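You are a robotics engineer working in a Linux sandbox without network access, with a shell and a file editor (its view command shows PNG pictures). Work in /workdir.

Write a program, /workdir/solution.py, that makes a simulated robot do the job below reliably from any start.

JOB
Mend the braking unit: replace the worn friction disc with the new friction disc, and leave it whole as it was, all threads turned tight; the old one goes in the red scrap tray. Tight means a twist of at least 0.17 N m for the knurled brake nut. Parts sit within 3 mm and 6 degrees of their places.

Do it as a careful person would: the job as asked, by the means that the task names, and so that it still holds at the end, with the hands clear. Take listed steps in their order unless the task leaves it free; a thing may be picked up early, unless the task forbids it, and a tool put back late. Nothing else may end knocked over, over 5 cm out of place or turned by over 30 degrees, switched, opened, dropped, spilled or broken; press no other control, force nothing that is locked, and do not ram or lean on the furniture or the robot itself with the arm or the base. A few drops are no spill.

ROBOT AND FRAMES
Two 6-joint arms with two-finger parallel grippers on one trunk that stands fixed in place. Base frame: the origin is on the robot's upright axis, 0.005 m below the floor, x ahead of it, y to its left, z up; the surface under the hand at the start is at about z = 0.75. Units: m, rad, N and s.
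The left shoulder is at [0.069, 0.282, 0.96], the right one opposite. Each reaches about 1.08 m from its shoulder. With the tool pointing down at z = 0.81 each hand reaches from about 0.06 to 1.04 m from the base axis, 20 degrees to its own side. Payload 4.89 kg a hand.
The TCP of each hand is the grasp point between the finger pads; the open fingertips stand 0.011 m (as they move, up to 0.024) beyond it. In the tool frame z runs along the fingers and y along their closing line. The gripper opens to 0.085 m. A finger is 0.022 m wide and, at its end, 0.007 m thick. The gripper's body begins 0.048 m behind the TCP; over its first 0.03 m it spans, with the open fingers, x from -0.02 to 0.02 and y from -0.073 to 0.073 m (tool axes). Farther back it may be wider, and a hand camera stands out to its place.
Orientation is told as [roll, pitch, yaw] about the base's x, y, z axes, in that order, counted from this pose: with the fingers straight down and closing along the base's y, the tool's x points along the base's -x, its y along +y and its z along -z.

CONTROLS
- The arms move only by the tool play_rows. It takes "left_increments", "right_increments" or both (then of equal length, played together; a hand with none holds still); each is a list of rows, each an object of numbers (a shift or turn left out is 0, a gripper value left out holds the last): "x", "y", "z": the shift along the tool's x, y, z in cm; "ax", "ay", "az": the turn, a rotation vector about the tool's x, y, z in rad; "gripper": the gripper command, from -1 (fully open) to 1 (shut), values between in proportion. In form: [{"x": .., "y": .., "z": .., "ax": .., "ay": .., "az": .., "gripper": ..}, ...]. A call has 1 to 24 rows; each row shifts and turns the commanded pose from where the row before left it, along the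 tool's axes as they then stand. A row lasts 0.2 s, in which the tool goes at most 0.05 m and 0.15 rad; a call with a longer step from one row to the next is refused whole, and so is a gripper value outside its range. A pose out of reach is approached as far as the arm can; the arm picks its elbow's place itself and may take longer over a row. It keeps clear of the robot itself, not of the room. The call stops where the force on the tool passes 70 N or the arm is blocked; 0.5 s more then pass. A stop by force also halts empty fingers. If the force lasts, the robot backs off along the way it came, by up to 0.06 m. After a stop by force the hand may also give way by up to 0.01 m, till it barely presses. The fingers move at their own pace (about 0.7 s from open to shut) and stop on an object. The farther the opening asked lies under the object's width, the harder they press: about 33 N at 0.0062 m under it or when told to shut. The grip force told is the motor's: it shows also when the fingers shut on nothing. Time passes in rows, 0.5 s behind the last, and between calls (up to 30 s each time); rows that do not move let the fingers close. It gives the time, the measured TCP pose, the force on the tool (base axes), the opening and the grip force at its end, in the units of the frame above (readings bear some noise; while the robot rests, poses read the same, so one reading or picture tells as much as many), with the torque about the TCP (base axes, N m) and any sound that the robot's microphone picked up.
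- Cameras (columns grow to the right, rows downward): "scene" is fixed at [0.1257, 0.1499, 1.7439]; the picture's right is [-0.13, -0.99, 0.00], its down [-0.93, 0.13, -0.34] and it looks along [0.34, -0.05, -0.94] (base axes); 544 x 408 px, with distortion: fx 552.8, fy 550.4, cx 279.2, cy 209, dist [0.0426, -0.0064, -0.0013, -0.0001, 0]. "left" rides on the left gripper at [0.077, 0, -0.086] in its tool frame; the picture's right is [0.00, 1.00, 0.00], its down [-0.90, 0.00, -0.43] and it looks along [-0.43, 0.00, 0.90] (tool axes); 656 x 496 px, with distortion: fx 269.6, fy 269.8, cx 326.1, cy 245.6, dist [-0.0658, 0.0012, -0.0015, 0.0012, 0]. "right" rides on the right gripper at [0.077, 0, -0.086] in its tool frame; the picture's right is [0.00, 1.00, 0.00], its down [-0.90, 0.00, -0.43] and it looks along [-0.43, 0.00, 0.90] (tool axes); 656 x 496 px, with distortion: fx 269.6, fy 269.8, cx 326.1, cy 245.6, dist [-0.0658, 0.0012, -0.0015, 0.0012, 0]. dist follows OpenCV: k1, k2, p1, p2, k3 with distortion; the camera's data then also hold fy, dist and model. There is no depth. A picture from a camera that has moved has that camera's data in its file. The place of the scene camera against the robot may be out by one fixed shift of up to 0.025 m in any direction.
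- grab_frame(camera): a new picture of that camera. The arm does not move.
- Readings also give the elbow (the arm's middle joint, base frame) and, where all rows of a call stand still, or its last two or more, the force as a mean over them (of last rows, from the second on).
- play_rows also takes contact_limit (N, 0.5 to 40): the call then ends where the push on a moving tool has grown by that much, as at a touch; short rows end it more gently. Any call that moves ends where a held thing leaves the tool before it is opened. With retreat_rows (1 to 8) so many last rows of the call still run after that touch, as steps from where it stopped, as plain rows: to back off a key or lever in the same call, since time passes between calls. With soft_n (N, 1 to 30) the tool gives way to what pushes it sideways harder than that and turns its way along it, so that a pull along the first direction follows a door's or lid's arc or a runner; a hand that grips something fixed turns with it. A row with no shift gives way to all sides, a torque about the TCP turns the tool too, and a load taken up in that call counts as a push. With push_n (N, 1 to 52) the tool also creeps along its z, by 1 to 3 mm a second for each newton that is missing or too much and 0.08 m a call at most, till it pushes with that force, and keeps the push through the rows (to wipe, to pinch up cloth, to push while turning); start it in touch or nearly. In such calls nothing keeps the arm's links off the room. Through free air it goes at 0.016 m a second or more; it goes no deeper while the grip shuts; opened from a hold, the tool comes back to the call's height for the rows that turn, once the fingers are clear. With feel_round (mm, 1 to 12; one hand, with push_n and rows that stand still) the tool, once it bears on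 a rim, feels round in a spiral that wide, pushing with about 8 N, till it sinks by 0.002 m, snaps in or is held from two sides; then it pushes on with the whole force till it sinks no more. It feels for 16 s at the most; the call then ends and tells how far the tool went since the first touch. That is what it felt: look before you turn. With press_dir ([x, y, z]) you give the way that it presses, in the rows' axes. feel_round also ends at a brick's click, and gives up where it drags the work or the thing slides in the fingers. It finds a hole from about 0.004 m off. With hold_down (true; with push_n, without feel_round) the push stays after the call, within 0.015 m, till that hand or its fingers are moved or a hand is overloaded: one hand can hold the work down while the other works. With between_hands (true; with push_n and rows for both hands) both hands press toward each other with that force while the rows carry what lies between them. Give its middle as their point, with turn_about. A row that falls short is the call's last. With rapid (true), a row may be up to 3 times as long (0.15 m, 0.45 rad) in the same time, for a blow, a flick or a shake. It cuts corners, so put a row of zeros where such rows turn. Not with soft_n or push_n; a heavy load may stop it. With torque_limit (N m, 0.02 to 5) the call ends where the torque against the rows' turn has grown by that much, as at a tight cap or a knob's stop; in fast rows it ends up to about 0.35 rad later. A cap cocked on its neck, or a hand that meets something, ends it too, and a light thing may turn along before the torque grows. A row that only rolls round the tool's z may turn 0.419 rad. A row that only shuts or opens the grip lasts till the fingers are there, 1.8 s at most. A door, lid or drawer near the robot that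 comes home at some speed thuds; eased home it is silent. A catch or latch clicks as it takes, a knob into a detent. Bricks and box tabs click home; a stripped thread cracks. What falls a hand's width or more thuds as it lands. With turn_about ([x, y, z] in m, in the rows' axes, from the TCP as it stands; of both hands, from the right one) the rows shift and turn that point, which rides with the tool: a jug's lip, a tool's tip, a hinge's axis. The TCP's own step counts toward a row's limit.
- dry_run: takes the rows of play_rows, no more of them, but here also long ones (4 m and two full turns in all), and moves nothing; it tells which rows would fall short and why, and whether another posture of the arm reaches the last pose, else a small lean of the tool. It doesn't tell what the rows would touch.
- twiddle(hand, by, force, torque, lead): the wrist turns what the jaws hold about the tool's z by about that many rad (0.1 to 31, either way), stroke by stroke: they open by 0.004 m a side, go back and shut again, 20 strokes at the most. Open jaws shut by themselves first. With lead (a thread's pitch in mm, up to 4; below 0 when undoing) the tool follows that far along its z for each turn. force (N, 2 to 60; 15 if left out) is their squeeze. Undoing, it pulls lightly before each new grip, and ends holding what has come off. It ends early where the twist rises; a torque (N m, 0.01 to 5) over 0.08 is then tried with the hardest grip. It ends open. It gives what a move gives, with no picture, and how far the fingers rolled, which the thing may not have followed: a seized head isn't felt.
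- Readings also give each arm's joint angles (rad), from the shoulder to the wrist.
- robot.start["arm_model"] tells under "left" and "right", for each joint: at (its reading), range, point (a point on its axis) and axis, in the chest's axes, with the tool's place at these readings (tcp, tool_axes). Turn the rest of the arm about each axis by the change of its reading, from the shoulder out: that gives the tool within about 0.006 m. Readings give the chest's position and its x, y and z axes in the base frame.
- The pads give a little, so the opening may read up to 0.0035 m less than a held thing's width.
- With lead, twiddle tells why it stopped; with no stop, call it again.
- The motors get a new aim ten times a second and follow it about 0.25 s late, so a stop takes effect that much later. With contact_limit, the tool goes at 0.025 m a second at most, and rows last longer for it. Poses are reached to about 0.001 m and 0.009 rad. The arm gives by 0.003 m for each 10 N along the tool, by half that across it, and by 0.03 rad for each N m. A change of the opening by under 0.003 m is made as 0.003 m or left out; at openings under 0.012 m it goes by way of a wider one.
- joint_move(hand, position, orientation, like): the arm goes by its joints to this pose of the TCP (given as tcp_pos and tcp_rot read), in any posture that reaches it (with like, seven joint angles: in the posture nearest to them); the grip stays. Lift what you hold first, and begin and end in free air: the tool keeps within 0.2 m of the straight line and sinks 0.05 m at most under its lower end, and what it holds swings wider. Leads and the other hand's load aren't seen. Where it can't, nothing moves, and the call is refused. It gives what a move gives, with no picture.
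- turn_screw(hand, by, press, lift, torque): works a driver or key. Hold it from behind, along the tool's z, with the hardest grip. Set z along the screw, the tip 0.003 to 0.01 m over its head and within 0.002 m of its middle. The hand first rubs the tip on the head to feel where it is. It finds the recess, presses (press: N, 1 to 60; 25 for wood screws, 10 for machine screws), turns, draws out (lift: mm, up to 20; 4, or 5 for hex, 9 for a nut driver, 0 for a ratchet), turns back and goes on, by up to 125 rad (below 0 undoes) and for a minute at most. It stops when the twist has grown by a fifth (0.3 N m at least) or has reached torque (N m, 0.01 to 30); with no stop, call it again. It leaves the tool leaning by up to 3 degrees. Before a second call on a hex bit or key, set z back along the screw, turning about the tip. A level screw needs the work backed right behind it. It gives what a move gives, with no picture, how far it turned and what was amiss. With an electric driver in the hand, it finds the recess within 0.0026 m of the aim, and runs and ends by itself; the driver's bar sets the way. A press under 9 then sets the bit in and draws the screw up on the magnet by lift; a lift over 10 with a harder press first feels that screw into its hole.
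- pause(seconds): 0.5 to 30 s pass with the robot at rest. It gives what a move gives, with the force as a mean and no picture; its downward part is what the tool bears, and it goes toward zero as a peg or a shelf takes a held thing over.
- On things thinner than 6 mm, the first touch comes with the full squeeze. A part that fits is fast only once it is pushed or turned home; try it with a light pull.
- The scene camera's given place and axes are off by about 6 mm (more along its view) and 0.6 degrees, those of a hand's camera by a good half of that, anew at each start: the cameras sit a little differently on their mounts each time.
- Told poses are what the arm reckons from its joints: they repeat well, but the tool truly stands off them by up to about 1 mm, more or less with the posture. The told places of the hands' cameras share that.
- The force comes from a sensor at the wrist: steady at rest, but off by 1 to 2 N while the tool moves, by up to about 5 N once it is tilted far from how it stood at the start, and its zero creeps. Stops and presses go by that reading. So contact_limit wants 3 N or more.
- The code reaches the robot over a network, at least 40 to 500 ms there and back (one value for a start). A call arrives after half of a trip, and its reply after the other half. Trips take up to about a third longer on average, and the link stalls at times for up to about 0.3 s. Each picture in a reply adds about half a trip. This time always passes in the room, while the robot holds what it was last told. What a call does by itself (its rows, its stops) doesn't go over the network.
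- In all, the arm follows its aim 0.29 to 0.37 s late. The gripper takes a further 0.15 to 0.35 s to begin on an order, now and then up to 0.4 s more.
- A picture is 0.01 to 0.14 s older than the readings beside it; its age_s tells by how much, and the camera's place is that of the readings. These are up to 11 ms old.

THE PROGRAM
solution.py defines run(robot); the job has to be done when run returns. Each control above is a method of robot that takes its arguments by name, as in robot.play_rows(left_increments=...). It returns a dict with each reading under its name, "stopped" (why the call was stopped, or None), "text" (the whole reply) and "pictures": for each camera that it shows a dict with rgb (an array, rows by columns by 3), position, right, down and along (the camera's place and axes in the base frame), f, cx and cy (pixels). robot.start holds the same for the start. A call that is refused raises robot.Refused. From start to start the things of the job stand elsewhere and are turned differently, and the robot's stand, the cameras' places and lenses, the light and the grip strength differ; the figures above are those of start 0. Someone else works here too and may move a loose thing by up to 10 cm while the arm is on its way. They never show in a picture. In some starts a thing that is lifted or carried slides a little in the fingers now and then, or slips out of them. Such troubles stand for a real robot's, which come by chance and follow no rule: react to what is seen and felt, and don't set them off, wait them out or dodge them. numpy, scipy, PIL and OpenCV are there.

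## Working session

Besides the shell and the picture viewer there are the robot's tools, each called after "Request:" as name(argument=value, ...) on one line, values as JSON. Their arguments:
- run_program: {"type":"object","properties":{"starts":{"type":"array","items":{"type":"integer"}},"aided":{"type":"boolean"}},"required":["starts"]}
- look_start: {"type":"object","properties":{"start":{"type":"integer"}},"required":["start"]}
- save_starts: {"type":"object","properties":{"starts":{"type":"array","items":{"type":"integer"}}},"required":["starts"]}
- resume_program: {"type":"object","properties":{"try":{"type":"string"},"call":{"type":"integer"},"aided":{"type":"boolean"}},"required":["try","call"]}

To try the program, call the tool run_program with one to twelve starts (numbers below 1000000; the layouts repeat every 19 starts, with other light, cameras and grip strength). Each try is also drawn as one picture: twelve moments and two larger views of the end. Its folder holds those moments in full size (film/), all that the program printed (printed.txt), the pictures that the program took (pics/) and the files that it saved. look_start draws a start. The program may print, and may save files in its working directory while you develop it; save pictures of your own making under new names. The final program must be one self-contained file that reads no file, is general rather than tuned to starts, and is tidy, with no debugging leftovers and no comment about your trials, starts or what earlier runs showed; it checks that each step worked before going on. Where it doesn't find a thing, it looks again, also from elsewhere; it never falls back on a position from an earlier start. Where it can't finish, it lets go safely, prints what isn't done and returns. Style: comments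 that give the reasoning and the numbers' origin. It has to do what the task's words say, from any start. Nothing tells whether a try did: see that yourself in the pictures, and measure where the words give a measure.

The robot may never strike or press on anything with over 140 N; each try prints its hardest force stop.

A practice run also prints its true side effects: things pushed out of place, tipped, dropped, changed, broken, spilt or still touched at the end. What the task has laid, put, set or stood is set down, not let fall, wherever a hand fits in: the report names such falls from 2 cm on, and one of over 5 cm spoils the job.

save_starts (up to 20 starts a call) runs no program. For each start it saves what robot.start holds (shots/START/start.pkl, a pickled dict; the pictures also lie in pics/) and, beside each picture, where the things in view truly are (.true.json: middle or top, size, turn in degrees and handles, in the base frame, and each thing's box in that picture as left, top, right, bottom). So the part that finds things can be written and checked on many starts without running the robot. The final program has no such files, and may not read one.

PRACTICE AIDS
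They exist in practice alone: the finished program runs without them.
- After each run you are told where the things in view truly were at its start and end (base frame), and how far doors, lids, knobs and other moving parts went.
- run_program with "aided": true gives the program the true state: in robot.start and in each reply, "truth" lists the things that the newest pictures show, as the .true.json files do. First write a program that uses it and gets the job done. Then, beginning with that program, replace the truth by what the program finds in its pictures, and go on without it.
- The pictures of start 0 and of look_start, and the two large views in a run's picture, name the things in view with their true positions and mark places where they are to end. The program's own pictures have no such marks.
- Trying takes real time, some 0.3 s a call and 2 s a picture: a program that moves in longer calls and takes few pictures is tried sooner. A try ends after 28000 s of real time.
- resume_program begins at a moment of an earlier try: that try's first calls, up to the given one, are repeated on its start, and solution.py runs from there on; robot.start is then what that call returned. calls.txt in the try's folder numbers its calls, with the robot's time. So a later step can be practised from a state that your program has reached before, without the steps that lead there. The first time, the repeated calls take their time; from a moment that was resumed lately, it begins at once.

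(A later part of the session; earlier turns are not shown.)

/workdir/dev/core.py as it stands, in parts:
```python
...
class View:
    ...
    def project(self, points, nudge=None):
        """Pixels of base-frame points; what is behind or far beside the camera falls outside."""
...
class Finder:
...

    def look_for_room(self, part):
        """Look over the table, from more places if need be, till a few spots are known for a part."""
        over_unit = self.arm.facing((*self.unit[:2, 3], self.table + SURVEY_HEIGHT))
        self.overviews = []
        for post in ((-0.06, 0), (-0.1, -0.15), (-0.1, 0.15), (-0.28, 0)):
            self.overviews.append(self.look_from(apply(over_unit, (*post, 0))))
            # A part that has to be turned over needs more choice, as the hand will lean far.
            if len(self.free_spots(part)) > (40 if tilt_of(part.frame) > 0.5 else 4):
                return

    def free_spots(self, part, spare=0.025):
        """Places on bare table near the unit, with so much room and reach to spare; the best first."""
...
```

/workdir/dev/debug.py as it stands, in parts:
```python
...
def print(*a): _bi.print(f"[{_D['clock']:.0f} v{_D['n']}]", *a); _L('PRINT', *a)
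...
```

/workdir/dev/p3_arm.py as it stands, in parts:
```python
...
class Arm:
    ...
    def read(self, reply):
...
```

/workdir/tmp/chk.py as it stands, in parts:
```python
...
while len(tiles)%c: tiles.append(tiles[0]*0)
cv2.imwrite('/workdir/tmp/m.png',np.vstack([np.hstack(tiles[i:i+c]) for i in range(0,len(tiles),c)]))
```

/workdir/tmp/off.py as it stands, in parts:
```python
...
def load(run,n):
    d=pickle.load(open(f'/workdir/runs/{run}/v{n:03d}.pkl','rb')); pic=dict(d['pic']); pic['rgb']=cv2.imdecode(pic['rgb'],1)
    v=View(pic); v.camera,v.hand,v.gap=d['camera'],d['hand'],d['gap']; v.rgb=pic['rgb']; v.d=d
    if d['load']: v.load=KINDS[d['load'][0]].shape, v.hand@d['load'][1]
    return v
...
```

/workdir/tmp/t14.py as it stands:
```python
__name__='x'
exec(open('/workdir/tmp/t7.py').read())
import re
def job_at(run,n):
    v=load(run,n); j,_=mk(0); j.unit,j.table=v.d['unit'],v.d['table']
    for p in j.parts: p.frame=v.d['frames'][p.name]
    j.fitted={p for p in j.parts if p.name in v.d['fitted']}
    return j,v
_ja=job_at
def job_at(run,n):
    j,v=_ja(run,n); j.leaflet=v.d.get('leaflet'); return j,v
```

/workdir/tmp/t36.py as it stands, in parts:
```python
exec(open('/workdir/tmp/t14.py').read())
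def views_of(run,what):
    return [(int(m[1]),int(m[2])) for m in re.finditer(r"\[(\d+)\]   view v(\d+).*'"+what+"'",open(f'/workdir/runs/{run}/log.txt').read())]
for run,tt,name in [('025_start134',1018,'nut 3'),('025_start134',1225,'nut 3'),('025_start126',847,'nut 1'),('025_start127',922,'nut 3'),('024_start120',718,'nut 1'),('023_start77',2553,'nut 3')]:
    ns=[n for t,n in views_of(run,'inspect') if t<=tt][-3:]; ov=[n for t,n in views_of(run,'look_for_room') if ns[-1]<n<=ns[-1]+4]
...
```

```bash
cd /workdir && cat > tmp/t37.py <<'E'
exec(open('/workdir/tmp/t14.py').read())
def views_of(run,what):
    return [(int(m[1]),int(m[2])) for m in re.finditer(r"\[(\d+)\]   view v(\d+).*'"+what+"'",open(f'/workdir/runs/{run}/log.txt').read())]
ims=[]
for run,tt,name in [('025_start134',1018,'nut 3'),('025_start126',847,'nut 1'),('025_start127',922,'nut 3'),('024_start120',718,'nut 1')]:
    ns=[n for t,n in views_of(run,'inspect') if t<=tt][-3:]; ov=[n for t,n in views_of(run,'look_for_room') if ns[-1]<n<=ns[-1]+4]
    j,v=job_at(run,ov[0]); p=next(p for p in j.parts if p.name==name); p.handled=True
    j.overviews=[load(run,n) for n in ov]; sp=j.free_spots(p); v=j.overviews[-1]
    im=v.rgb[...,::-1].copy(); print(run,len(ov),np.round(sp[:8],2)[:,:2].tolist())
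    for i,q in enumerate(v.project(np.array(sp))):
        q=tuple(q.astype(int).tolist()); cv2.circle(im,q,2,(0,255,0),-1)
        if i<8: cv2.putText(im,str(i),q,0,0.45,(0,0,255),1)
    cv2.circle(im,tuple(v.project(p.frame[None,:3,3])[0].astype(int).tolist()),12,(255,0,255),1); ims.append(im)
cv2.imwrite('/workdir/tmp/m.png',np.vstack([np.hstack(ims[:2]),np.hstack(ims[2:])]))
E
python3 tmp/t37.py
```

```text
025_start134 1 [[0.7, -0.02], [0.68, -0.0], [0.37, 0.01], [0.45, -0.1], [0.36, 0.05], [0.37, -0.04], [0.34, 0.2], [0.41, -0.09]]
025_start126 3 [[0.93, 0.31], [0.9, 0.3], [0.89, 0.33], [0.87, 0.3], [0.74, -0.1], [0.72, 0.02], [0.74, -0.13], [0.77, 0.56]]
025_start127 1 [[0.45, -0.06], [0.51, 0.05], [0.44, -0.1], [0.46, -0.03], [0.43, -0.13], [0.49, 0.03], [0.47, -0.0], [0.49, -0.07]]
024_start120 1 [[0.73, -0.02], [0.9, 0.17], [0.46, -0.2], [0.47, -0.15], [0.51, -0.14], [0.47, -0.23], [0.49, -0.18], [0.89, 0.45]]
```

View /workdir/tmp/m.png

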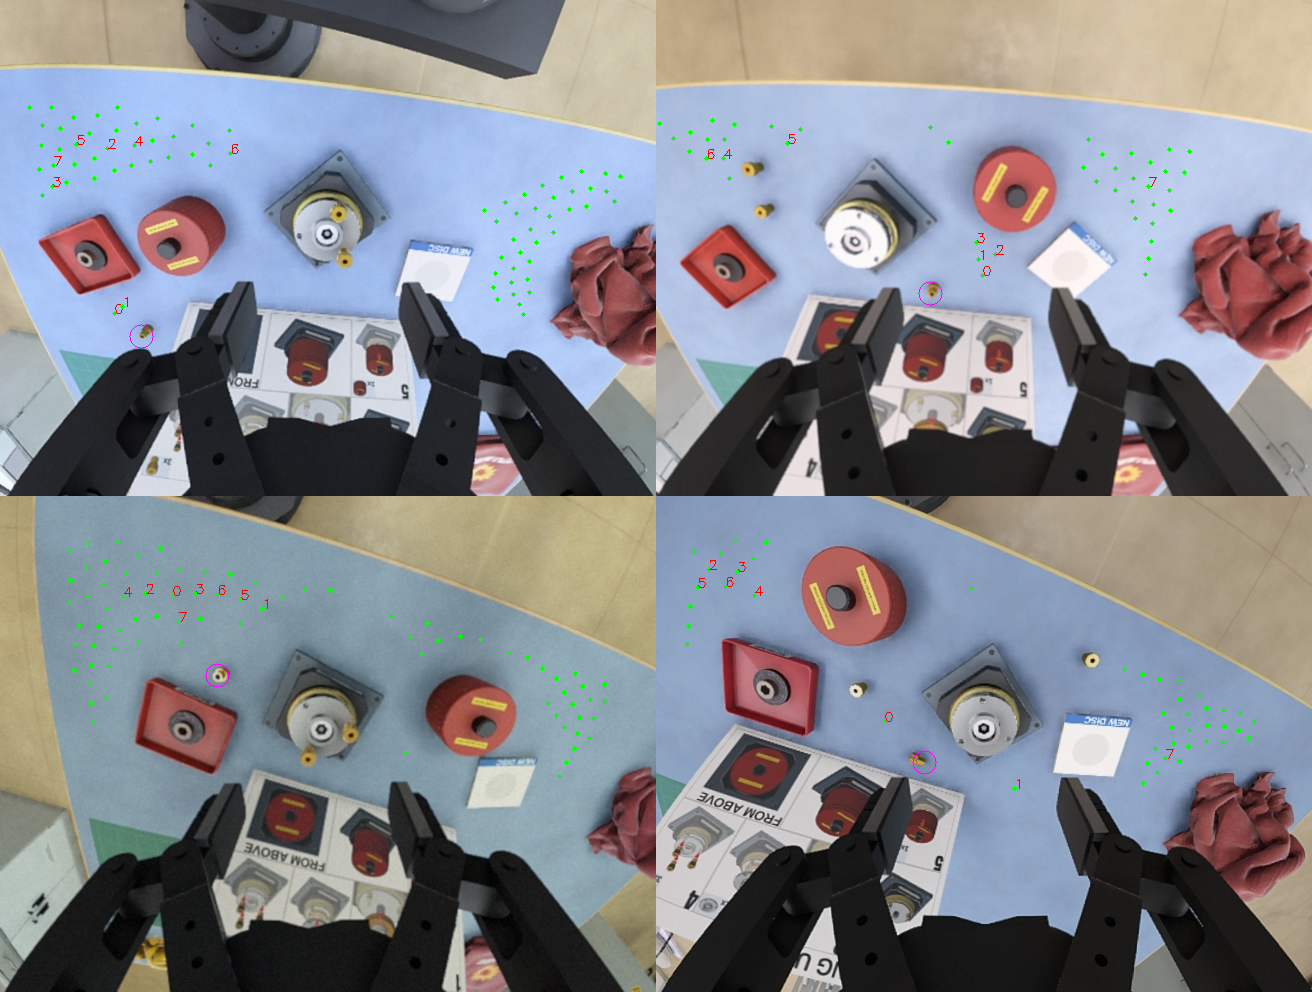

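```bash
cd /workdir && ls && cat build.sh && wc -l dev/*.py solution.py && ls runs 2>/dev/null | tail -20
```

```text
__pycache__
build.sh
dev
dev_bak15
dev_bak17
dev_bak19
dev_bak23
pics
runs
shots
solution.py
start0
tmp
#!/bin/bash
cd /workdir
cat dev/p0_head.py dev/p1_shapes.py dev/p1b_kinds.py dev/p2_vision.py dev/p3_arm.py dev/p4_find.py dev/p5_handle.py dev/p6_job.py > dev/core.py
cp dev/core.py solution.py
for f in "$@"; do cat dev/$f.py >> solution.py; done
python3 -m py_compile solution.py
  1795 dev/core.py
     4 dev/cov.py
    59 dev/debug.py
    41 dev/drops.py
    31 dev/e1.py
    25 dev/e2.py
    33 dev/e3.py
    61 dev/e4.py
    41 dev/e5.py
    44 dev/e6.py
    30 dev/e7.py
    51 dev/lib0.py
     2 dev/nocov.py
    74 dev/p0_head.py
   104 dev/p1_shapes.py
   144 dev/p1b_kinds.py
   313 dev/p2_vision.py
   196 dev/p3_arm.py
   350 dev/p4_find.py
   297 dev/p5_handle.py
   317 dev/p6_job.py
    31 dev/x1.py
    19 dev/x2.py
  1795 solution.py
  5857 total
024_start116
024_start117
024_start118
024_start119
024_start120
024_start121
024_start122
024_start123
025_start124
025_start125
025_start126
025_start127
025_start128
025_start129
025_start130
025_start131
025_start132
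025_start133
025_start134
025_start141
```

```bash
cd /workdir && cat tmp/chk.py && diff -r dev dev_bak23 -x core.py -x __pycache__ | head -150
```

```text
import sys,glob,pickle,re,cv2,numpy as np
B=sys.argv[1]; tiles=[]
for r in sorted(glob.glob(f'/workdir/runs/{B}_start*')):
    fs=sorted(glob.glob(r+'/film/*.png')); a,b=[cv2.imread(f) for f in (fs[0],fs[-1])]
    ims=[a,b]
    try:
        n=[int(m[1]) for m in re.finditer(r"view v(\d+) \['install_nut', 'locate_unit'\]",open(r+'/log.txt').read())][-1]
        d=pickle.load(open(f'{r}/v{n:03d}.pkl','rb')); ims.append(cv2.imdecode(d['pic']['rgb'],1)[...,::-1][110:350,168:488])
    except FileNotFoundError: pass
    t=np.hstack([cv2.resize(i,(256,192),interpolation=cv2.INTER_AREA) for i in ims]); cv2.putText(t,r.split('start')[-1],(2,16),0,0.6,(0,255,255),2); tiles.append(t)
c=2 if tiles[0].shape[1]>600 else 3
while len(tiles)%c: tiles.append(tiles[0]*0)
cv2.imwrite('/workdir/tmp/m.png',np.vstack([np.hstack(tiles[i:i+c]) for i in range(0,len(tiles),c)]))
diff -r -x core.py -x __pycache__ dev/p3_arm.py dev_bak23/p3_arm.py
17c17
< TRUNK = [(0, 0, 0.02, -1, -0.135, (0.15, 0.56))]    # in the chest's frame
---
> TRUNK = [(0, 0, 0, -1, -0.15, (0.15, 0.56))]    # in the chest's frame
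97c97
<         heading, radius, stretch, wrist, _ = self.posture(hand)
---
>         heading, radius, stretch, wrist, housing = self.posture(hand)
100c100,101
<                 and up > np.cos(MOST_LEAN) and max(ahead, abs(aside)) < 0.38)
---
>                 and up > np.cos(MOST_LEAN) and max(ahead, abs(aside)) < 0.38
>                 and distances(housing, TRUNK, self.chest).min() > HOUSING_RADIUS + 0.02)
diff -r -x core.py -x __pycache__ dev/p4_find.py dev_bak23/p4_find.py
66c66
<         """Go up, across and down to a pose, and come to rest there.  A load is carried low."""
---
>         """Go up, across and down to a pose, and come to rest there."""
71,72c71
<             height = max(max(self.travel_height(end), 0 if arm.load else end[2, 3]) for end in ends)
<             height = self.past_leaflet(*ends, height)
---
>             height = self.past_leaflet(*ends, max(max(end[2, 3], self.travel_height(end)) for end in ends))
74c73
<                 if abs(end[2, 3] - height) > 0.002:
---
>                 if end[2, 3] < height - 0.002:
84,86c83,84
<         """How far points lie from the table, the leaflet, the trunk, the unit and all parts but this one."""
<         return np.min([points[:, 2] - self.table, self.leaflet_gaps(points),
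<                        distances(points, TRUNK, self.arm.chest), distances(points, UNIT_SOLIDS, self.unit),
---
>         """How far points lie from the table, the leaflet, the unit and all parts but this one."""
>         return np.min([points[:, 2] - self.table, self.leaflet_gaps(points), distances(points, UNIT_SOLIDS, self.unit),
332,333c330
<         # The way there counts most, then the way back to the unit; round parts are kept far from the edge.
<         cost = 0.7 * away_from(part.frame[:3, 3]) + 0.3 * from_unit - 0.8 * np.minimum(inland, 0.4)
---
>         cost = from_unit - 0.8 * np.minimum(inland, 0.4)    # round parts are best kept far from the edge
diff -r -x core.py -x __pycache__ dev/p6_job.py dev_bak23/p6_job.py
9c9
< TRIES = 12
---
> TRIES = 8
```

```bash
cd /workdir && python3 tmp/chk.py 025 && ./build.sh && cmp solution.py dev/core.py && md5sum solution.py
```

```text
3943988fc88a7e5ee7bf16734540ad17  solution.py
```

View /workdir/tmp/m.png

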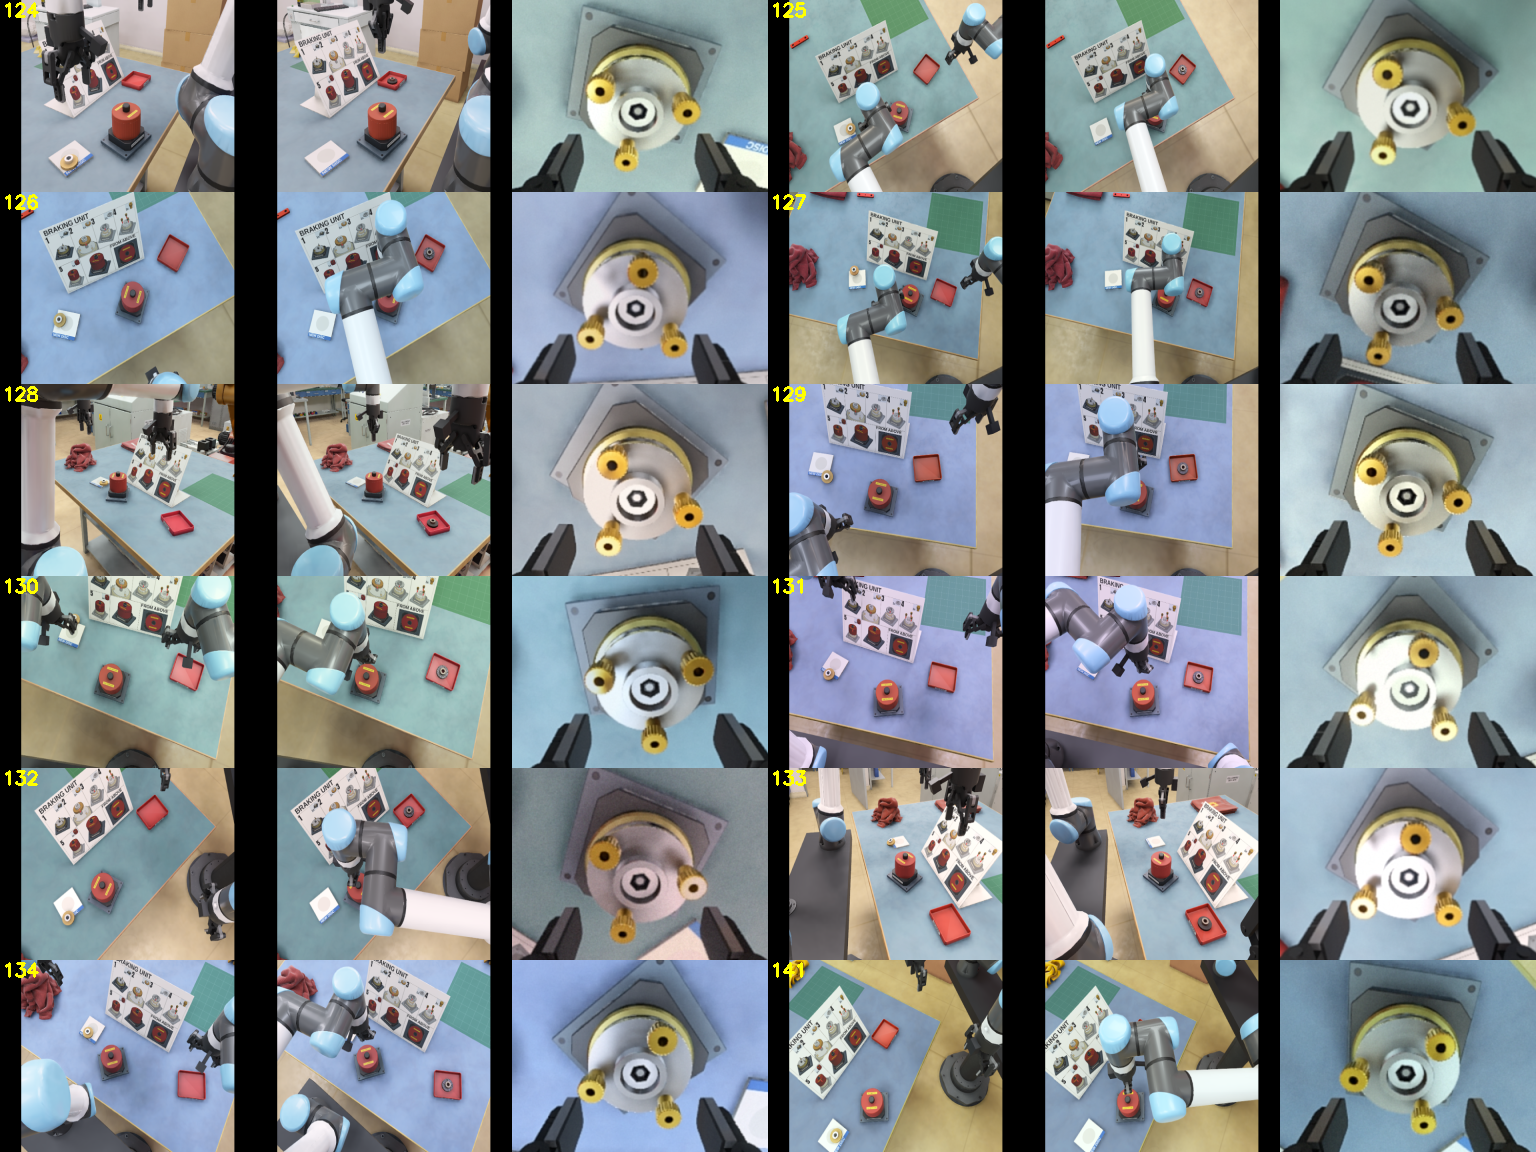

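Request:
run_program(starts=[135,136,137,138,139,140,142,143,144,145,150,153])

```text
start 135: the program ran to its end; ended at 1057 s after 492 calls; force stops 0; side effects: none; picture: runs/026_start135/film.png
truly, at the start (base frame, m): braking unit middle [0.666, 0.091, 0.793], turned -99.0 degrees; new friction disc middle [0.863, 0.327, 0.766], turned 60.0 degrees; red brake cover middle [0.666, 0.091, 0.837], turned -99.0 degrees; red scrap tray top [0.602, -0.14, 0.752], turned -113.0 degrees; red scrap tray middle [0.602, -0.14, 0.76], turned -113.0 degrees; brake leaflet middle [0.93, 0.002, 0.88], turned -127.0 degrees
truly, at the end (base frame, m): braking unit middle [0.665, 0.091, 0.793], turned -99.0 degrees; red brake cover middle [0.665, 0.091, 0.837], turned -99.0 degrees; worn friction disc middle [0.602, -0.14, 0.762], turned -96.0 degrees; red scrap tray top [0.602, -0.14, 0.752], turned -113.0 degrees; brake leaflet middle [0.93, 0.002, 0.88], turned -127.0 degrees; red scrap tray middle [0.602, -0.14, 0.76], turned -113.0 degrees
nut 1 is down and holds 0.21 N m
nut 2 is down and holds 0.21 N m
nut 3 is down and holds 0.21 N m
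the cover is home, pressed with 22 N
Done: the new disc is in, the nuts are tight, the cover is on, the worn disc is in the tray.

start 136: the program ran to its end; ended at 1604 s after 673 calls; force stops 0; side effects: none; picture: runs/026_start136/film.png
truly, at the start (base frame, m): braking unit middle [0.732, 0.141, 0.791], turned -111.0 degrees; new friction disc middle [0.829, 0.314, 0.763], turned -147.0 degrees; red brake cover middle [0.732, 0.141, 0.835], turned -111.0 degrees; red scrap tray top [0.617, -0.187, 0.75], turned -124.0 degrees; red scrap tray middle [0.617, -0.187, 0.758], turned -124.0 degrees
truly, at the end (base frame, m): braking unit middle [0.732, 0.141, 0.791], turned -111.0 degrees; red brake cover middle [0.732, 0.141, 0.835], turned -110.0 degrees; worn friction disc middle [0.617, -0.187, 0.76], turned 68.0 degrees; red scrap tray top [0.617, -0.187, 0.75], turned -124.0 degrees; brake leaflet middle [0.955, -0.005, 0.879], turned -133.0 degrees; spares board middle [0.889, 0.295, 0.75], turned -121.0 degrees
put the worn disc in the scrap tray: the worn disc has slipped out of the fingers
nut 1 is down and holds 0.24 N m
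nut 2 is down and holds 0.24 N m
fit and tighten nut 3: nut 3 has been moved
fit and tighten nut 3: nut 3 has slipped out of the fingers
nut 3 is down and holds 0.24 N m
the cover is home, pressed with 21 N
Done: the new disc is in, the nuts are tight, the cover is on, the worn disc is in the tray.

start 137: the program ran to its end; ended at 2888 s after 1158 calls; force stops 0; side effects: none; picture: runs/026_start137/film.png
truly, at the start (base frame, m): braking unit middle [0.441, 0.107, 0.797], turned -166.0 degrees; new friction disc middle [0.568, 0.371, 0.768], turned 80.0 degrees; red brake cover middle [0.441, 0.107, 0.841], turned -166.0 degrees; red scrap tray top [0.541, -0.203, 0.756], turned -91.0 degrees; spares board middle [0.503, 0.336, 0.756], turned -91.0 degrees; brake leaflet middle [0.712, 0.014, 0.884], turned -88.0 degrees; red scrap tray middle [0.541, -0.203, 0.764], turned -91.0 degrees
truly, at the end (base frame, m): braking unit middle [0.437, 0.108, 0.797], turned -166.0 degrees; new friction disc middle [0.437, 0.108, 0.828], turned 16.0 degrees; pressure plate middle [0.436, 0.109, 0.836], turned -165.0 degrees; knurled brake nut middle [0.446, 0.073, 0.846], turned -91.0 degrees; knurled brake nut middle [0.463, 0.134, 0.846], turned -89.0 degrees; knurled brake nut middle [0.401, 0.118, 0.846], turned -167.0 degrees; red brake cover middle [0.702, 0.405, 0.798], turned -124.0 degrees; worn friction disc middle [0.542, -0.203, 0.766], turned 167.0 degrees; red scrap tray top [0.541, -0.203, 0.756], turned -91.0 degrees; brake leaflet middle [0.712, 0.014, 0.884], turned -88.0 degrees; spares board middle [0.503, 0.336, 0.756], turned -91.0 degrees
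nut 1 is down and holds 0.21 N m
nut 2 is down and holds 0.21 N m
fit and tighten nut 3: nut 3 is not down and tight (0.23 N m)
fit and tighten nut 3: nut 3 is not down and tight (0.24 N m)
fit and tighten nut 3: nut 3 is not down and tight (0.22 N m)
fit and tighten nut 3: nut 3 is not down and tight (0.21 N m)
fit and tighten nut 3: nut 3 is not down and tight (0.21 N m)
fit and tighten nut 3: nut 3 is not down and tight (0.21 N m)
fit and tighten nut 3: nut 3 is not down and tight (0.21 N m)
fit and tighten nut 3: nut 3 is not down and tight (0.22 N m)
fit and tighten nut 3: nut 3 is not down and tight (0.22 N m)
fit and tighten nut 3: nut 3 is not down and tight (0.21 N m)
fit and tighten nut 3: nut 3 is not down and tight (0.23 N m)
fit and tighten nut 3: nut 3 is not down and tight (0.24 N m)
Not done: fit and tighten nut 3; fit the cover; press the cover home; take the hand away

start 138: the program ran to its end; ended at 1058 s after 492 calls; force stops 0; side effects: none; picture: runs/026_start138/film.png
truly, at the start (base frame, m): braking unit middle [0.47, 0.04, 0.8], turned -88.0 degrees; new friction disc middle [0.582, 0.281, 0.773], turned 131.0 degrees; red brake cover middle [0.47, 0.04, 0.844], turned -88.0 degrees; red scrap tray top [0.537, -0.295, 0.759], turned -99.0 degrees; brake leaflet middle [0.745, -0.118, 0.887], turned -100.0 degrees; red scrap tray middle [0.537, -0.295, 0.767], turned -99.0 degrees; spares board middle [0.603, 0.318, 0.759], turned -119.0 degrees
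truly, at the end (base frame, m): braking unit middle [0.47, 0.04, 0.8], turned -88.0 degrees; red brake cover middle [0.47, 0.04, 0.844], turned -88.0 degrees; worn friction disc middle [0.537, -0.295, 0.769], turned -107.0 degrees; red scrap tray top [0.537, -0.295, 0.759], turned -99.0 degrees; brake leaflet middle [0.745, -0.118, 0.887], turned -100.0 degrees; spares board middle [0.603, 0.318, 0.759], turned -119.0 degrees
nut 1 is down and holds 0.21 N m
nut 2 is down and holds 0.22 N m
nut 3 is down and holds 0.22 N m
the cover is home, pressed with 33 N
Done: the new disc is in, the nuts are tight, the cover is on, the worn disc is in the tray.

start 139: the program ran to its end; ended at 1247 s after 573 calls; force stops 0; side effects: none; picture: runs/026_start139/film.png
truly, at the start (base frame, m): braking unit middle [0.735, 0.148, 0.788], turned -158.0 degrees; new friction disc middle [0.732, 0.4, 0.753], turned -155.0 degrees; red brake cover middle [0.735, 0.148, 0.832], turned -158.0 degrees; red scrap tray top [0.635, -0.174, 0.747], turned -120.0 degrees; red scrap tray middle [0.635, -0.174, 0.755], turned -120.0 degrees; brake leaflet middle [0.867, -0.148, 0.876], turned -121.0 degrees; spares board middle [0.836, 0.312, 0.747], turned -106.0 degrees
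truly, at the end (base frame, m): braking unit middle [0.736, 0.149, 0.788], turned -158.0 degrees; red brake cover middle [0.736, 0.149, 0.832], turned -158.0 degrees; worn friction disc middle [0.634, -0.174, 0.757], turned 174.0 degrees; red scrap tray top [0.635, -0.174, 0.747], turned -120.0 degrees; spares board middle [0.836, 0.312, 0.747], turned -106.0 degrees; brake leaflet middle [0.867, -0.148, 0.876], turned -121.0 degrees
undo nut 2: nut 2 has slipped out of the fingers
undo nut 3: nut 3 has slipped out of the fingers
nut 1 is down and holds 0.24 N m
nut 2 is down and holds 0.22 N m
nut 3 is down and holds 0.22 N m
the cover is home, pressed with 16 N
Done: the new disc is in, the nuts are tight, the cover is on, the worn disc is in the tray.

start 140: the program ran to its end; ended at 1218 s after 509 calls; force stops 0; side effects: none; picture: runs/026_start140/film.png
truly, at the start (base frame, m): braking unit middle [0.47, 0.11, 0.788], turned -124.0 degrees; new friction disc middle [0.53, 0.404, 0.76], turned 25.0 degrees; red brake cover middle [0.47, 0.11, 0.832], turned -124.0 degrees; red scrap tray top [0.532, -0.15, 0.747], turned -89.0 degrees; brake leaflet middle [0.723, 0.16, 0.876], turned -96.0 degrees; red scrap tray middle [0.532, -0.15, 0.756], turned -89.0 degrees; spares board middle [0.519, 0.462, 0.747], turned -76.0 degrees
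truly, at the end (base frame, m): braking unit middle [0.47, 0.11, 0.788], turned -124.0 degrees; red brake cover middle [0.47, 0.11, 0.832], turned -124.0 degrees; worn friction disc middle [0.532, -0.149, 0.757], turned -160.0 degrees; red scrap tray top [0.532, -0.15, 0.747], turned -89.0 degrees; brake leaflet middle [0.723, 0.16, 0.876], turned -96.0 degrees; red scrap tray middle [0.532, -0.15, 0.756], turned -89.0 degrees
fit the pressure plate: the pressure plate has been moved
nut 1 is down and holds 0.21 N m
nut 2 is down and holds 0.21 N m
nut 3 is down and holds 0.21 N m
the cover is home, pressed with 32 N
Done: the new disc is in, the nuts are tight, the cover is on, the worn disc is in the tray.

start 142: the program ran to its end; ended at 1033 s after 484 calls; force stops 0; side effects: none; picture: runs/026_start142/film.png
truly, at the start (base frame, m): braking unit middle [0.719, 0.079, 0.783], turned -129.0 degrees; new friction disc middle [0.75, 0.492, 0.756], turned 56.0 degrees; red brake cover middle [0.719, 0.079, 0.827], turned -129.0 degrees; red scrap tray top [0.908, -0.102, 0.742], turned -69.0 degrees; spares board middle [0.765, 0.459, 0.742], turned -112.0 degrees; red scrap tray middle [0.908, -0.102, 0.75], turned -69.0 degrees; brake leaflet middle [1.009, 0.236, 0.87], turned -83.0 degrees
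truly, at the end (base frame, m): braking unit middle [0.719, 0.079, 0.783], turned -129.0 degrees; red brake cover middle [0.719, 0.079, 0.827], turned -129.0 degrees; worn friction disc middle [0.907, -0.102, 0.752], turned -114.0 degrees; red scrap tray top [0.908, -0.102, 0.742], turned -69.0 degrees; brake leaflet middle [1.009, 0.236, 0.87], turned -83.0 degrees; red scrap tray middle [0.908, -0.102, 0.75], turned -69.0 degrees
nut 1 is down and holds 0.22 N m
nut 2 is down and holds 0.22 N m
nut 3 is down and holds 0.22 N m
the cover is home, pressed with 21 N
Done: the new disc is in, the nuts are tight, the cover is on, the worn disc is in the tray.

start 143: the program ran to its end; ended at 1098 s after 483 calls; force stops 0; side effects: none; picture: runs/026_start143/film.png
truly, at the start (base frame, m): braking unit middle [0.399, 0.305, 0.793], turned -102.0 degrees; new friction disc middle [0.512, 0.495, 0.766], turned -22.0 degrees; red brake cover middle [0.399, 0.305, 0.837], turned -102.0 degrees; red scrap tray top [0.568, -0.11, 0.752], turned -91.0 degrees; spares board middle [0.528, 0.47, 0.752], turned -103.0 degrees; red scrap tray middle [0.568, -0.11, 0.761], turned -91.0 degrees; brake leaflet middle [0.754, 0.087, 0.881], turned -92.0 degrees
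truly, at the end (base frame, m): braking unit middle [0.399, 0.305, 0.793], turned -101.0 degrees; red brake cover middle [0.399, 0.305, 0.837], turned -101.0 degrees; worn friction disc middle [0.57, -0.111, 0.762], turned -157.0 degrees; red scrap tray top [0.568, -0.11, 0.752], turned -91.0 degrees; spares board middle [0.528, 0.47, 0.752], turned -103.0 degrees
nut 1 is down and holds 0.21 N m
nut 2 is down and holds 0.23 N m
nut 3 is down and holds 0.23 N m
the cover is home, pressed with 12 N
Done: the new disc is in, the nuts are tight, the cover is on, the worn disc is in the tray.

start 144: the program ran to its end; ended at 1032 s after 496 calls; force stops 0; side effects: none; picture: runs/026_start144/film.png
truly, at the start (base frame, m): braking unit middle [0.673, 0.13, 0.792], turned -139.0 degrees; new friction disc middle [0.788, 0.408, 0.765], turned -119.0 degrees; red brake cover middle [0.673, 0.13, 0.836], turned -139.0 degrees; red scrap tray top [0.794, -0.17, 0.751], turned -74.0 degrees; red scrap tray middle [0.794, -0.17, 0.76], turned -74.0 degrees
truly, at the end (base frame, m): braking unit middle [0.673, 0.13, 0.792], turned -139.0 degrees; red brake cover middle [0.673, 0.13, 0.836], turned -140.0 degrees; worn friction disc middle [0.793, -0.17, 0.761], turned -121.0 degrees; red scrap tray top [0.794, -0.17, 0.751], turned -74.0 degrees; brake leaflet middle [1.021, 0.18, 0.88], turned -97.0 degrees
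nut 1 is down and holds 0.22 N m
nut 2 is down and holds 0.25 N m
nut 3 is down and holds 0.23 N m
the cover is home, pressed with 16 N
Done: the new disc is in, the nuts are tight, the cover is on, the worn disc is in the tray.

start 145: the program ran to its end; ended at 1138 s after 482 calls; force stops 0; side effects: none; picture: runs/026_start145/film.png
truly, at the start (base frame, m): braking unit middle [0.833, 0.14, 0.795], turned -47.0 degrees; new friction disc middle [0.932, 0.484, 0.768], turned 65.0 degrees; red brake cover middle [0.833, 0.14, 0.839], turned -47.0 degrees; red scrap tray top [0.929, -0.154, 0.754], turned -59.0 degrees
truly, at the end (base frame, m): braking unit middle [0.833, 0.14, 0.795], turned -47.0 degrees; red brake cover middle [0.833, 0.14, 0.839], turned -47.0 degrees; worn friction disc middle [0.929, -0.155, 0.764], turned -87.0 degrees; red scrap tray top [0.929, -0.154, 0.754], turned -59.0 degrees; brake leaflet middle [1.096, 0.189, 0.882], turned -95.0 degrees; red scrap tray middle [0.929, -0.154, 0.762], turned -59.0 degrees
nut 1 is down and holds 0.21 N m
nut 2 is down and holds 0.22 N m
nut 3 is down and holds 0.21 N m
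the cover is home, pressed with 20 N
Done: the new disc is in, the nuts are tight, the cover is on, the worn disc is in the tray.

start 150: the program ran to its end; ended at 1809 s after 683 calls; force stops 0; side effects: none; picture: runs/026_start150/film.png
truly, at the start (base frame, m): braking unit middle [0.374, 0.056, 0.792], turned -75.0 degrees; new friction disc middle [0.436, 0.394, 0.765], turned -175.0 degrees; red brake cover middle [0.374, 0.056, 0.836], turned -75.0 degrees; red scrap tray top [0.534, -0.205, 0.751], turned -93.0 degrees; brake leaflet middle [0.697, 0.158, 0.88], turned -96.0 degrees; red scrap tray middle [0.534, -0.205, 0.76], turned -93.0 degrees; spares board middle [0.488, 0.382, 0.751], turned -107.0 degrees
truly, at the end (base frame, m): braking unit middle [0.374, 0.056, 0.792], turned -75.0 degrees; red brake cover middle [0.374, 0.056, 0.836], turned 105.0 degrees; worn friction disc middle [0.535, -0.205, 0.761], turned -103.0 degrees; red scrap tray top [0.534, -0.205, 0.751], turned -93.0 degrees; brake leaflet middle [0.697, 0.158, 0.88], turned -96.0 degrees; red scrap tray middle [0.534, -0.205, 0.76], turned -93.0 degrees
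take the cover off: the cover has slipped out of the fingers
take the cover off: the cover has been moved
nut 1 is down and holds 0.22 N m
fit and tighten nut 2: nut 2 has slid in the fingers
nut 2 is down and holds 0.25 N m
nut 3 is down and holds 0.21 N m
the cover is home, pressed with 27 N
Done: the new disc is in, the nuts are tight, the cover is on, the worn disc is in the tray.

start 153: the program ran to its end; ended at 1085 s after 485 calls; force stops 0; side effects: none; picture: runs/026_start153/film.png
truly, at the start (base frame, m): braking unit middle [0.401, 0.357, 0.793], turned -40.0 degrees; new friction disc middle [0.441, 0.567, 0.766], turned 0.0 degrees; red brake cover middle [0.401, 0.357, 0.837], turned -40.0 degrees; red scrap tray top [0.565, -0.04, 0.752], turned -60.0 degrees; spares board middle [0.467, 0.561, 0.752], turned -85.0 degrees; red scrap tray middle [0.565, -0.04, 0.76], turned -60.0 degrees
truly, at the end (base frame, m): braking unit middle [0.402, 0.357, 0.793], turned -40.0 degrees; red brake cover middle [0.402, 0.357, 0.837], turned -40.0 degrees; worn friction disc middle [0.566, -0.039, 0.762], turned -91.0 degrees; red scrap tray top [0.565, -0.04, 0.752], turned -60.0 degrees; brake leaflet middle [0.7, 0.357, 0.881], turned -84.0 degrees; spares board middle [0.467, 0.561, 0.752], turned -85.0 degrees
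nut 1 is down and holds 0.24 N m
nut 2 is down and holds 0.24 N m
nut 3 is down and holds 0.22 N m
the cover is home, pressed with 25 N
Done: the new disc is in, the nuts are tight, the cover is on, the worn disc is in the tray.
```

```bash
cd /workdir && cat dev/p6_job.py
```

```text
# ---------------------------------------------------------------------------------------- the job

TIGHT = 0.17                # N m, from the task
TWIST_WANTED = 0.21         # over that by three times the torque reading's noise
STROKE = 2 * WRIST_SWING
STROKE_RISE = STROKE / (2 * np.pi) * PITCH
COVER_PROUD = 0.0012        # the cover stops so far short of its seat till it is pressed
TRIES = 12


class Job(Handler):
    """The steps of the job.  Each begins by looking, so that it can be taken again after a mishap."""

    def __init__(self, robot):
        super().__init__(robot)
        self.idle_arm = Arm(robot, "right")

    # ---- the threads

    def turning_height(self):
        """The TCP's height at which the fingertips sweep 3 mm over the plate's collar."""
        return self.table + PLATE_SEAT + PLATE.height + 0.003 + fingertip(NUT_WIDTH)

    def straddle(self, nut, wrist):
        """Bring the open fingers down beside a nut on its stud."""
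        arm = self.arm
        grasp = arm.facing((*self.seat(nut)[:2, 3], self.turning_height()), wrist)
        arm.play(arm.jaw_rows(NUT_WIDTH + 0.011) + arm.roll_rows(wrist - arm.wrist))
        self.travel(raised(grasp, 0.02))
        if arm.feel(grasp[:3, 3] - arm.aim[:3, 3], 8):
            raise Mishap(f"the fingers met something beside {nut.name}")

    def leave_studs(self):
        """Rise from a stud, gently at first, and unwind the wrist."""
        arm = self.arm
        arm.move(raised(arm.aim, 0.004 if arm.load else 0.02), 0.02)
        arm.move(self.at_height(arm.aim, self.travel_height()), 0.02)
        arm.play(arm.roll_rows(-arm.wrist))

    def regrip(self, wrist):
        """Open by 5 mm a side, swing the wrist back to this angle and shut again."""
        arm = self.arm
        swing = arm.roll_rows(wrist - arm.wrist, self.turning_height() - arm.aim[2, 3])
        arm.play(arm.jaw_rows(NUT_WIDTH + 0.01) + swing + arm.jaw_rows(0))

    def turn_nut(self, nut, angle, step=0.4, **options):
        """Turn the gripped nut, following its thread; True if the twist ended the stroke."""
        arm = self.arm
        if abs(arm.gap - NUT_WIDTH) > 0.003:
            raise Mishap(f"the jaws have lost {nut.name}")
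        return arm.play(arm.roll_rows(angle, angle / (2 * np.pi) * PITCH, step), rapid=step > 0.15, **options)

    def unscrew(self, nut, rise):
        """Undo a nut in strokes of the wrist till a light pull lifts it off the stud."""
        arm = self.arm
        self.straddle(nut, -WRIST_SWING)
        arm.jaws(0)
        self.fitted.discard(nut)
        nut.handled = True
        while rise < THREAD + 3 * STROKE_RISE:
            self.turn_nut(nut, STROKE)
            rise += STROKE_RISE
            if rise > THREAD:
                before, nut.frame = arm.aim, raised(self.seat(nut), min(rise, THREAD + STROKE_RISE))
                if not arm.feel(0.006 * UP, 6, fine=0.006):
                    arm.load, arm.grip = nut, pose((nut.frame[2, 3] - before[2, 3]) * UP)
                    return
                arm.move(before)
            self.regrip(-WRIST_SWING)
        raise Mishap(f"{nut.name} has not come off")

    def start_thread(self, nut):
        """Set the held nut on its stud and turn it under a light push till it cannot be lifted."""
        arm = self.arm
        clear = STUD_TOP - NUT_SEAT + 0.004
        self.travel(arm.within_reach(arm.facing((*self.seat(nut)[:2, 3], self.travel_height()), arm.wrist)))
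        for _ in range(3):
            arm.play(arm.roll_rows(WRIST_SWING - arm.wrist))
            self.lower_on(nut, THREAD, clear, yaw_of(nut.frame) - yaw_of(self.unit))
            arm.move(raised(arm.aim, -0.0012))      # the arm's give makes that a push of 4 N
            self.turn_nut(nut, -STROKE, torque_limit=0.12)
            arm.move(raised(arm.aim, 0.0012))
            before = arm.aim
            if arm.feel(0.005 * UP, 5, fine=0.005):
                arm.load = None
                arm.move(before)
                return
        raise Mishap(f"the thread of {nut.name} does not catch")

    def run_down(self, nut, rise):
        """Spin a started nut down: fast while there is thread to spare, then slowly to its stop."""
        while rise > -0.002:
            self.regrip(WRIST_SWING)
            if self.turn_nut(nut, -STROKE, 0.4 if rise > 1.5 * STROKE_RISE else 0.14, torque_limit=0.1):
                if rise > 0.0025:
                    raise Mishap(f"{nut.name} jams on its thread")
                return
            rise -= STROKE_RISE
        raise Mishap(f"{nut.name} does not come to a stop")

    def tighten(self, nut):
        """Turn on in small steps till the wrist, at rest, bears the twist wanted; give that twist.

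        The twist grows by about 0.6 N m a radian, so a step adds 0.03 N m.  The second highest
        reading counts, so that one noisy reading cannot pass a loose nut.
        """
        arm = self.arm
        readings = [0.0, 0.0]
        for _ in range(3):
            arm.play(arm.jaw_rows(NUT_WIDTH + 0.01) + arm.roll_rows(max(-1.0 - arm.wrist, 0)) + [{"x": 0.0}] * 4)
            zero = arm.twist
            arm.jaws(0)
            for _ in range(14):
                self.turn_nut(nut, -0.05, 0.1)
                readings = sorted(readings + [arm.twist - zero])
                if readings[-2] >= TWIST_WANTED:
                    return readings[-2]
        return readings[-2]

    # ---- taking apart

    def clear_the_way(self):
        """Draw the right hand back in front of its shoulder: the left needs its room at the tray."""
        self.idle_arm.move(upright(self.idle_arm.base + (0.34, -0.12, 0.22), yaw_of(self.idle_arm.aim)))

    def take_off(self, part, lift, goal=None):
        """Take a part out of its seat, or from wherever a mishap has left it."""
        if self.is_seated(part, self.locate_unit()) or part in self.fitted:
            self.fitted.add(part)
            part.frame = self.seat(part)
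        else:
            self.locate(part)
        if goal is not None:        # it will come there turned as the arm turns on the way
            swing = yaw_of(self.arm.facing(goal)) - yaw_of(self.arm.facing(part.frame[:3, 3]))
            goal = upright(goal, yaw_of(part.frame) + swing)
        self.pick(part, lift, goal)

    def remove(self, part, top):
        """Lift a part over things that reach up to `top`, and park it."""
        self.look_for_room(part)
        self.take_off(part, top + 0.008 - part.seat[2])
        self.park()
        if tilt_of(part.frame) > 0.3:       # left on its side, it could roll away
            self.fetch(part, 0.012)
            self.park()

    def find_nuts(self):
        """The cover looks the same both ways round; the nuts tell which way the unit stands."""
        view = self.locate_unit()
        turned = [self.unit @ upright((0, 0, 0), turn) for turn in (0, np.pi)]
        scores = [np.mean([match(NUT.shape, unit @ pose(nut.seat), [view], reach=2.0) for nut in self.nuts])
                  for unit in turned]
        if max(scores) < SEEN:
            raise Mishap("the three nuts are not to be seen")
        if scores[1] > scores[0]:
            self.unit, self.cover.frame = turned[1], self.cover.frame @ upright((0, 0, 0), np.pi)

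    def remove_nut(self, nut):
        self.look_for_room(nut)
        rise = self.nut_rise(nut, self.locate_unit())
        if rise is None and nut not in self.fitted:
            self.locate(nut)
            self.pick(nut, 0.012)
        else:
            self.unscrew(nut, 0 if nut in self.fitted else rise)
            self.leave_studs()
        self.park()

    def tray_spot(self):
        return np.array([*self.tray.frame[:2, 3], self.table + TRAY_FLOOR])

    def scrap_worn_disc(self):
        arm, tray = self.arm, self.tray
        self.locate(tray)
        self.take_off(self.worn, 0.04, self.tray_spot())
        if MOST_LEAN < tilt_of(arm.grip) < np.pi - MOST_LEAN:
            raise Mishap("the worn disc cannot be laid flat with this grip")
        hand = self.placing([self.tray_spot()])
        self.travel(self.at_height(hand, self.travel_height(hand)))
        self.follow(tray, [arm.look()])
        self.set_down([self.tray_spot()])

        self.locate(self.worn)
        x, y, z = apply(relative(tray.frame, self.worn.frame), WORN_DISC.middle)
        if max(abs(x), abs(y)) > 0.04 or z > 0.02 or match(TRAY.shape, tray.frame, self.close_views, reach=4.0) < SEEN:
            raise Mishap("the worn disc is not in the tray")

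    # ---- putting together

    def install(self, part, top, rest=0.0):
        """Put a part into its seat, over things that reach up to `top`."""
        arm, clear = self.arm, top + 0.005 - part.seat[2]
        view = self.locate_unit()
        if flat_distance(part.frame, self.unit) > 0.05 or not self.is_seated(part, view):
            self.fetch(part, *((0.012, None) if part is self.new else (clear, self.seat(part))))
            # Cover and plate go back turned as they were; the new disc fits in six turns.
            turns = np.arange(6) * part.kind.period if part is self.new else [0.0]
            hands = [self.hand_for(raised(self.seat(part), clear) @ upright((0, 0, 0), turn)) for turn in turns]
            efforts = [abs(arm.posture(hand).wrist) + 10 * (not arm.reaches(hand)) for hand in hands]
            self.lower_on(part, rest, clear, turns[np.argmin(efforts)])
            self.let_go()
            arm.jaws(LOOKING_GAP)
            if not self.is_seated(part, self.look_from((*self.unit[:2, 3], self.travel_height()))):
                raise Mishap(f"{part.name} does not sit right")
        self.fitted.add(part)

    def install_nut(self, nut):
        arm = self.arm
        rise = self.nut_rise(nut, self.locate_unit())
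        if rise is None:
            self.fetch(nut, 0.012)
        elif rise > 0.0015:         # left loose or jammed on the stud by an earlier go
            self.unscrew(nut, rise)
        if arm.load:
            self.start_thread(nut)
            rise = THREAD - STROKE_RISE
        else:
            self.straddle(nut, WRIST_SWING)
        self.run_down(nut, rise)
        twist = self.tighten(nut)
        arm.jaws(NUT_WIDTH + 0.011)
        self.leave_studs()
        rise = self.nut_rise(nut, self.locate_unit())
        if rise is None or rise > 0.0015 or twist < TIGHT + 0.015:
            raise Mishap(f"{nut.name} is not down and tight ({twist:.2f} N m)")
        self.fitted.add(nut)
        print(f"{nut.name} is down and holds {twist:.2f} N m")

    def press_cover(self):
        """Press the cover till it snaps home.  Push fits take 45 N at most; a step adds under 10 N."""
        arm = self.arm
        self.locate_unit()
        self.touch_knob()
        start, zero = arm.aim, arm.push
        for _ in range(10):
            arm.move(raised(arm.aim, -0.003))
            if "snap" in arm.text or arm.push - zero > 46:
                break
        home, push = "snap" in arm.text or self.height_over_knob() < COVER_PROUD / 3, arm.push - zero
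        arm.move(raised(start, 0.016), 0.01)
        if not home:
            raise Mishap("the cover does not go home")
        print(f"the cover is home, pressed with {push:.0f} N")

    # ---- the whole

    def withdraw(self):
        self.arm.move(self.at_height(self.arm.aim, self.table + SURVEY_HEIGHT))

    def rise(self):
        """Feel the way up to the travel height; False if something holds the hand back."""
        arm = self.arm
        shift = self.at_height(arm.aim, self.travel_height(arm.aim))[:3, 3] - arm.aim[:3, 3]
        return shift[2] < 0.002 or not arm.feel(shift, 15)

    def free_hand(self):
        """After a mishap: set down what is still held, and rise clear with open jaws."""
        arm = self.arm
        if arm.load and self.rise():
            self.park()
        arm.jaws(min(arm.gap + 0.012, FULL_GAP))
        self.rise()

    def unload(self):
        """Where no free spot is to be had: lower the load into the tray, which keeps it from rolling off."""
        if self.arm.load:
            self.look_from((*self.tray.frame[:2, 3], self.travel_height()))
            self.arm.feel((self.table - self.arm.aim[2, 3]) * UP, 5)
            self.let_go()

    def attempt(self, title, action):
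        """Take a step, again and again if need be; True once it has worked."""
        for count in range(TRIES):
            try:
                if count:
                    self.free_hand()
                action()
                return True
            except (Mishap, self.robot.Refused) as mishap:
                print(f"{title}: {mishap}")
        return False

    def steps(self):
        nut_top = NUT_SEAT + NUT.height
        return [("clear the way", self.clear_the_way),
                ("find the unit", self.calibrate),
                ("find the leaflet", self.find_leaflet),
                ("find the new disc", partial(self.locate, self.new)),
                ("find the scrap tray", partial(self.locate, self.tray)),
                ("take the cover off", partial(self.remove, self.cover, nut_top)),
                ("find the nuts", self.find_nuts),
                *[(f"undo {nut.name}", partial(self.remove_nut, nut)) for nut in self.nuts],
                ("take the pressure plate off", partial(self.remove, self.plate, STUD_TOP)),
                ("put the worn disc in the scrap tray", self.scrap_worn_disc),
                ("fit the new disc", partial(self.install, self.new, STUD_TOP)),
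                ("fit the pressure plate", partial(self.install, self.plate, STUD_TOP)),
                *[(f"fit and tighten {nut.name}", partial(self.install_nut, nut)) for nut in self.nuts],
                ("fit the cover", partial(self.install, self.cover, nut_top, COVER_PROUD)),
                ("press the cover home", self.press_cover),
                ("take the hand away", self.withdraw)]

    def run(self):
        steps = self.steps()
        while steps and self.attempt(*steps[0]):
            steps.pop(0)
        if steps:
            print("Not done: " + "; ".join(title for title, _ in steps))
            if not self.attempt("let go", self.free_hand):
                self.attempt("let go", self.unload)
            self.attempt("take the hand away", self.withdraw)
        else:
            print("Done: the new disc is in, the nuts are tight, the cover is on, the worn disc is in the tray.")


def run(robot):
    Job(robot).run()
```

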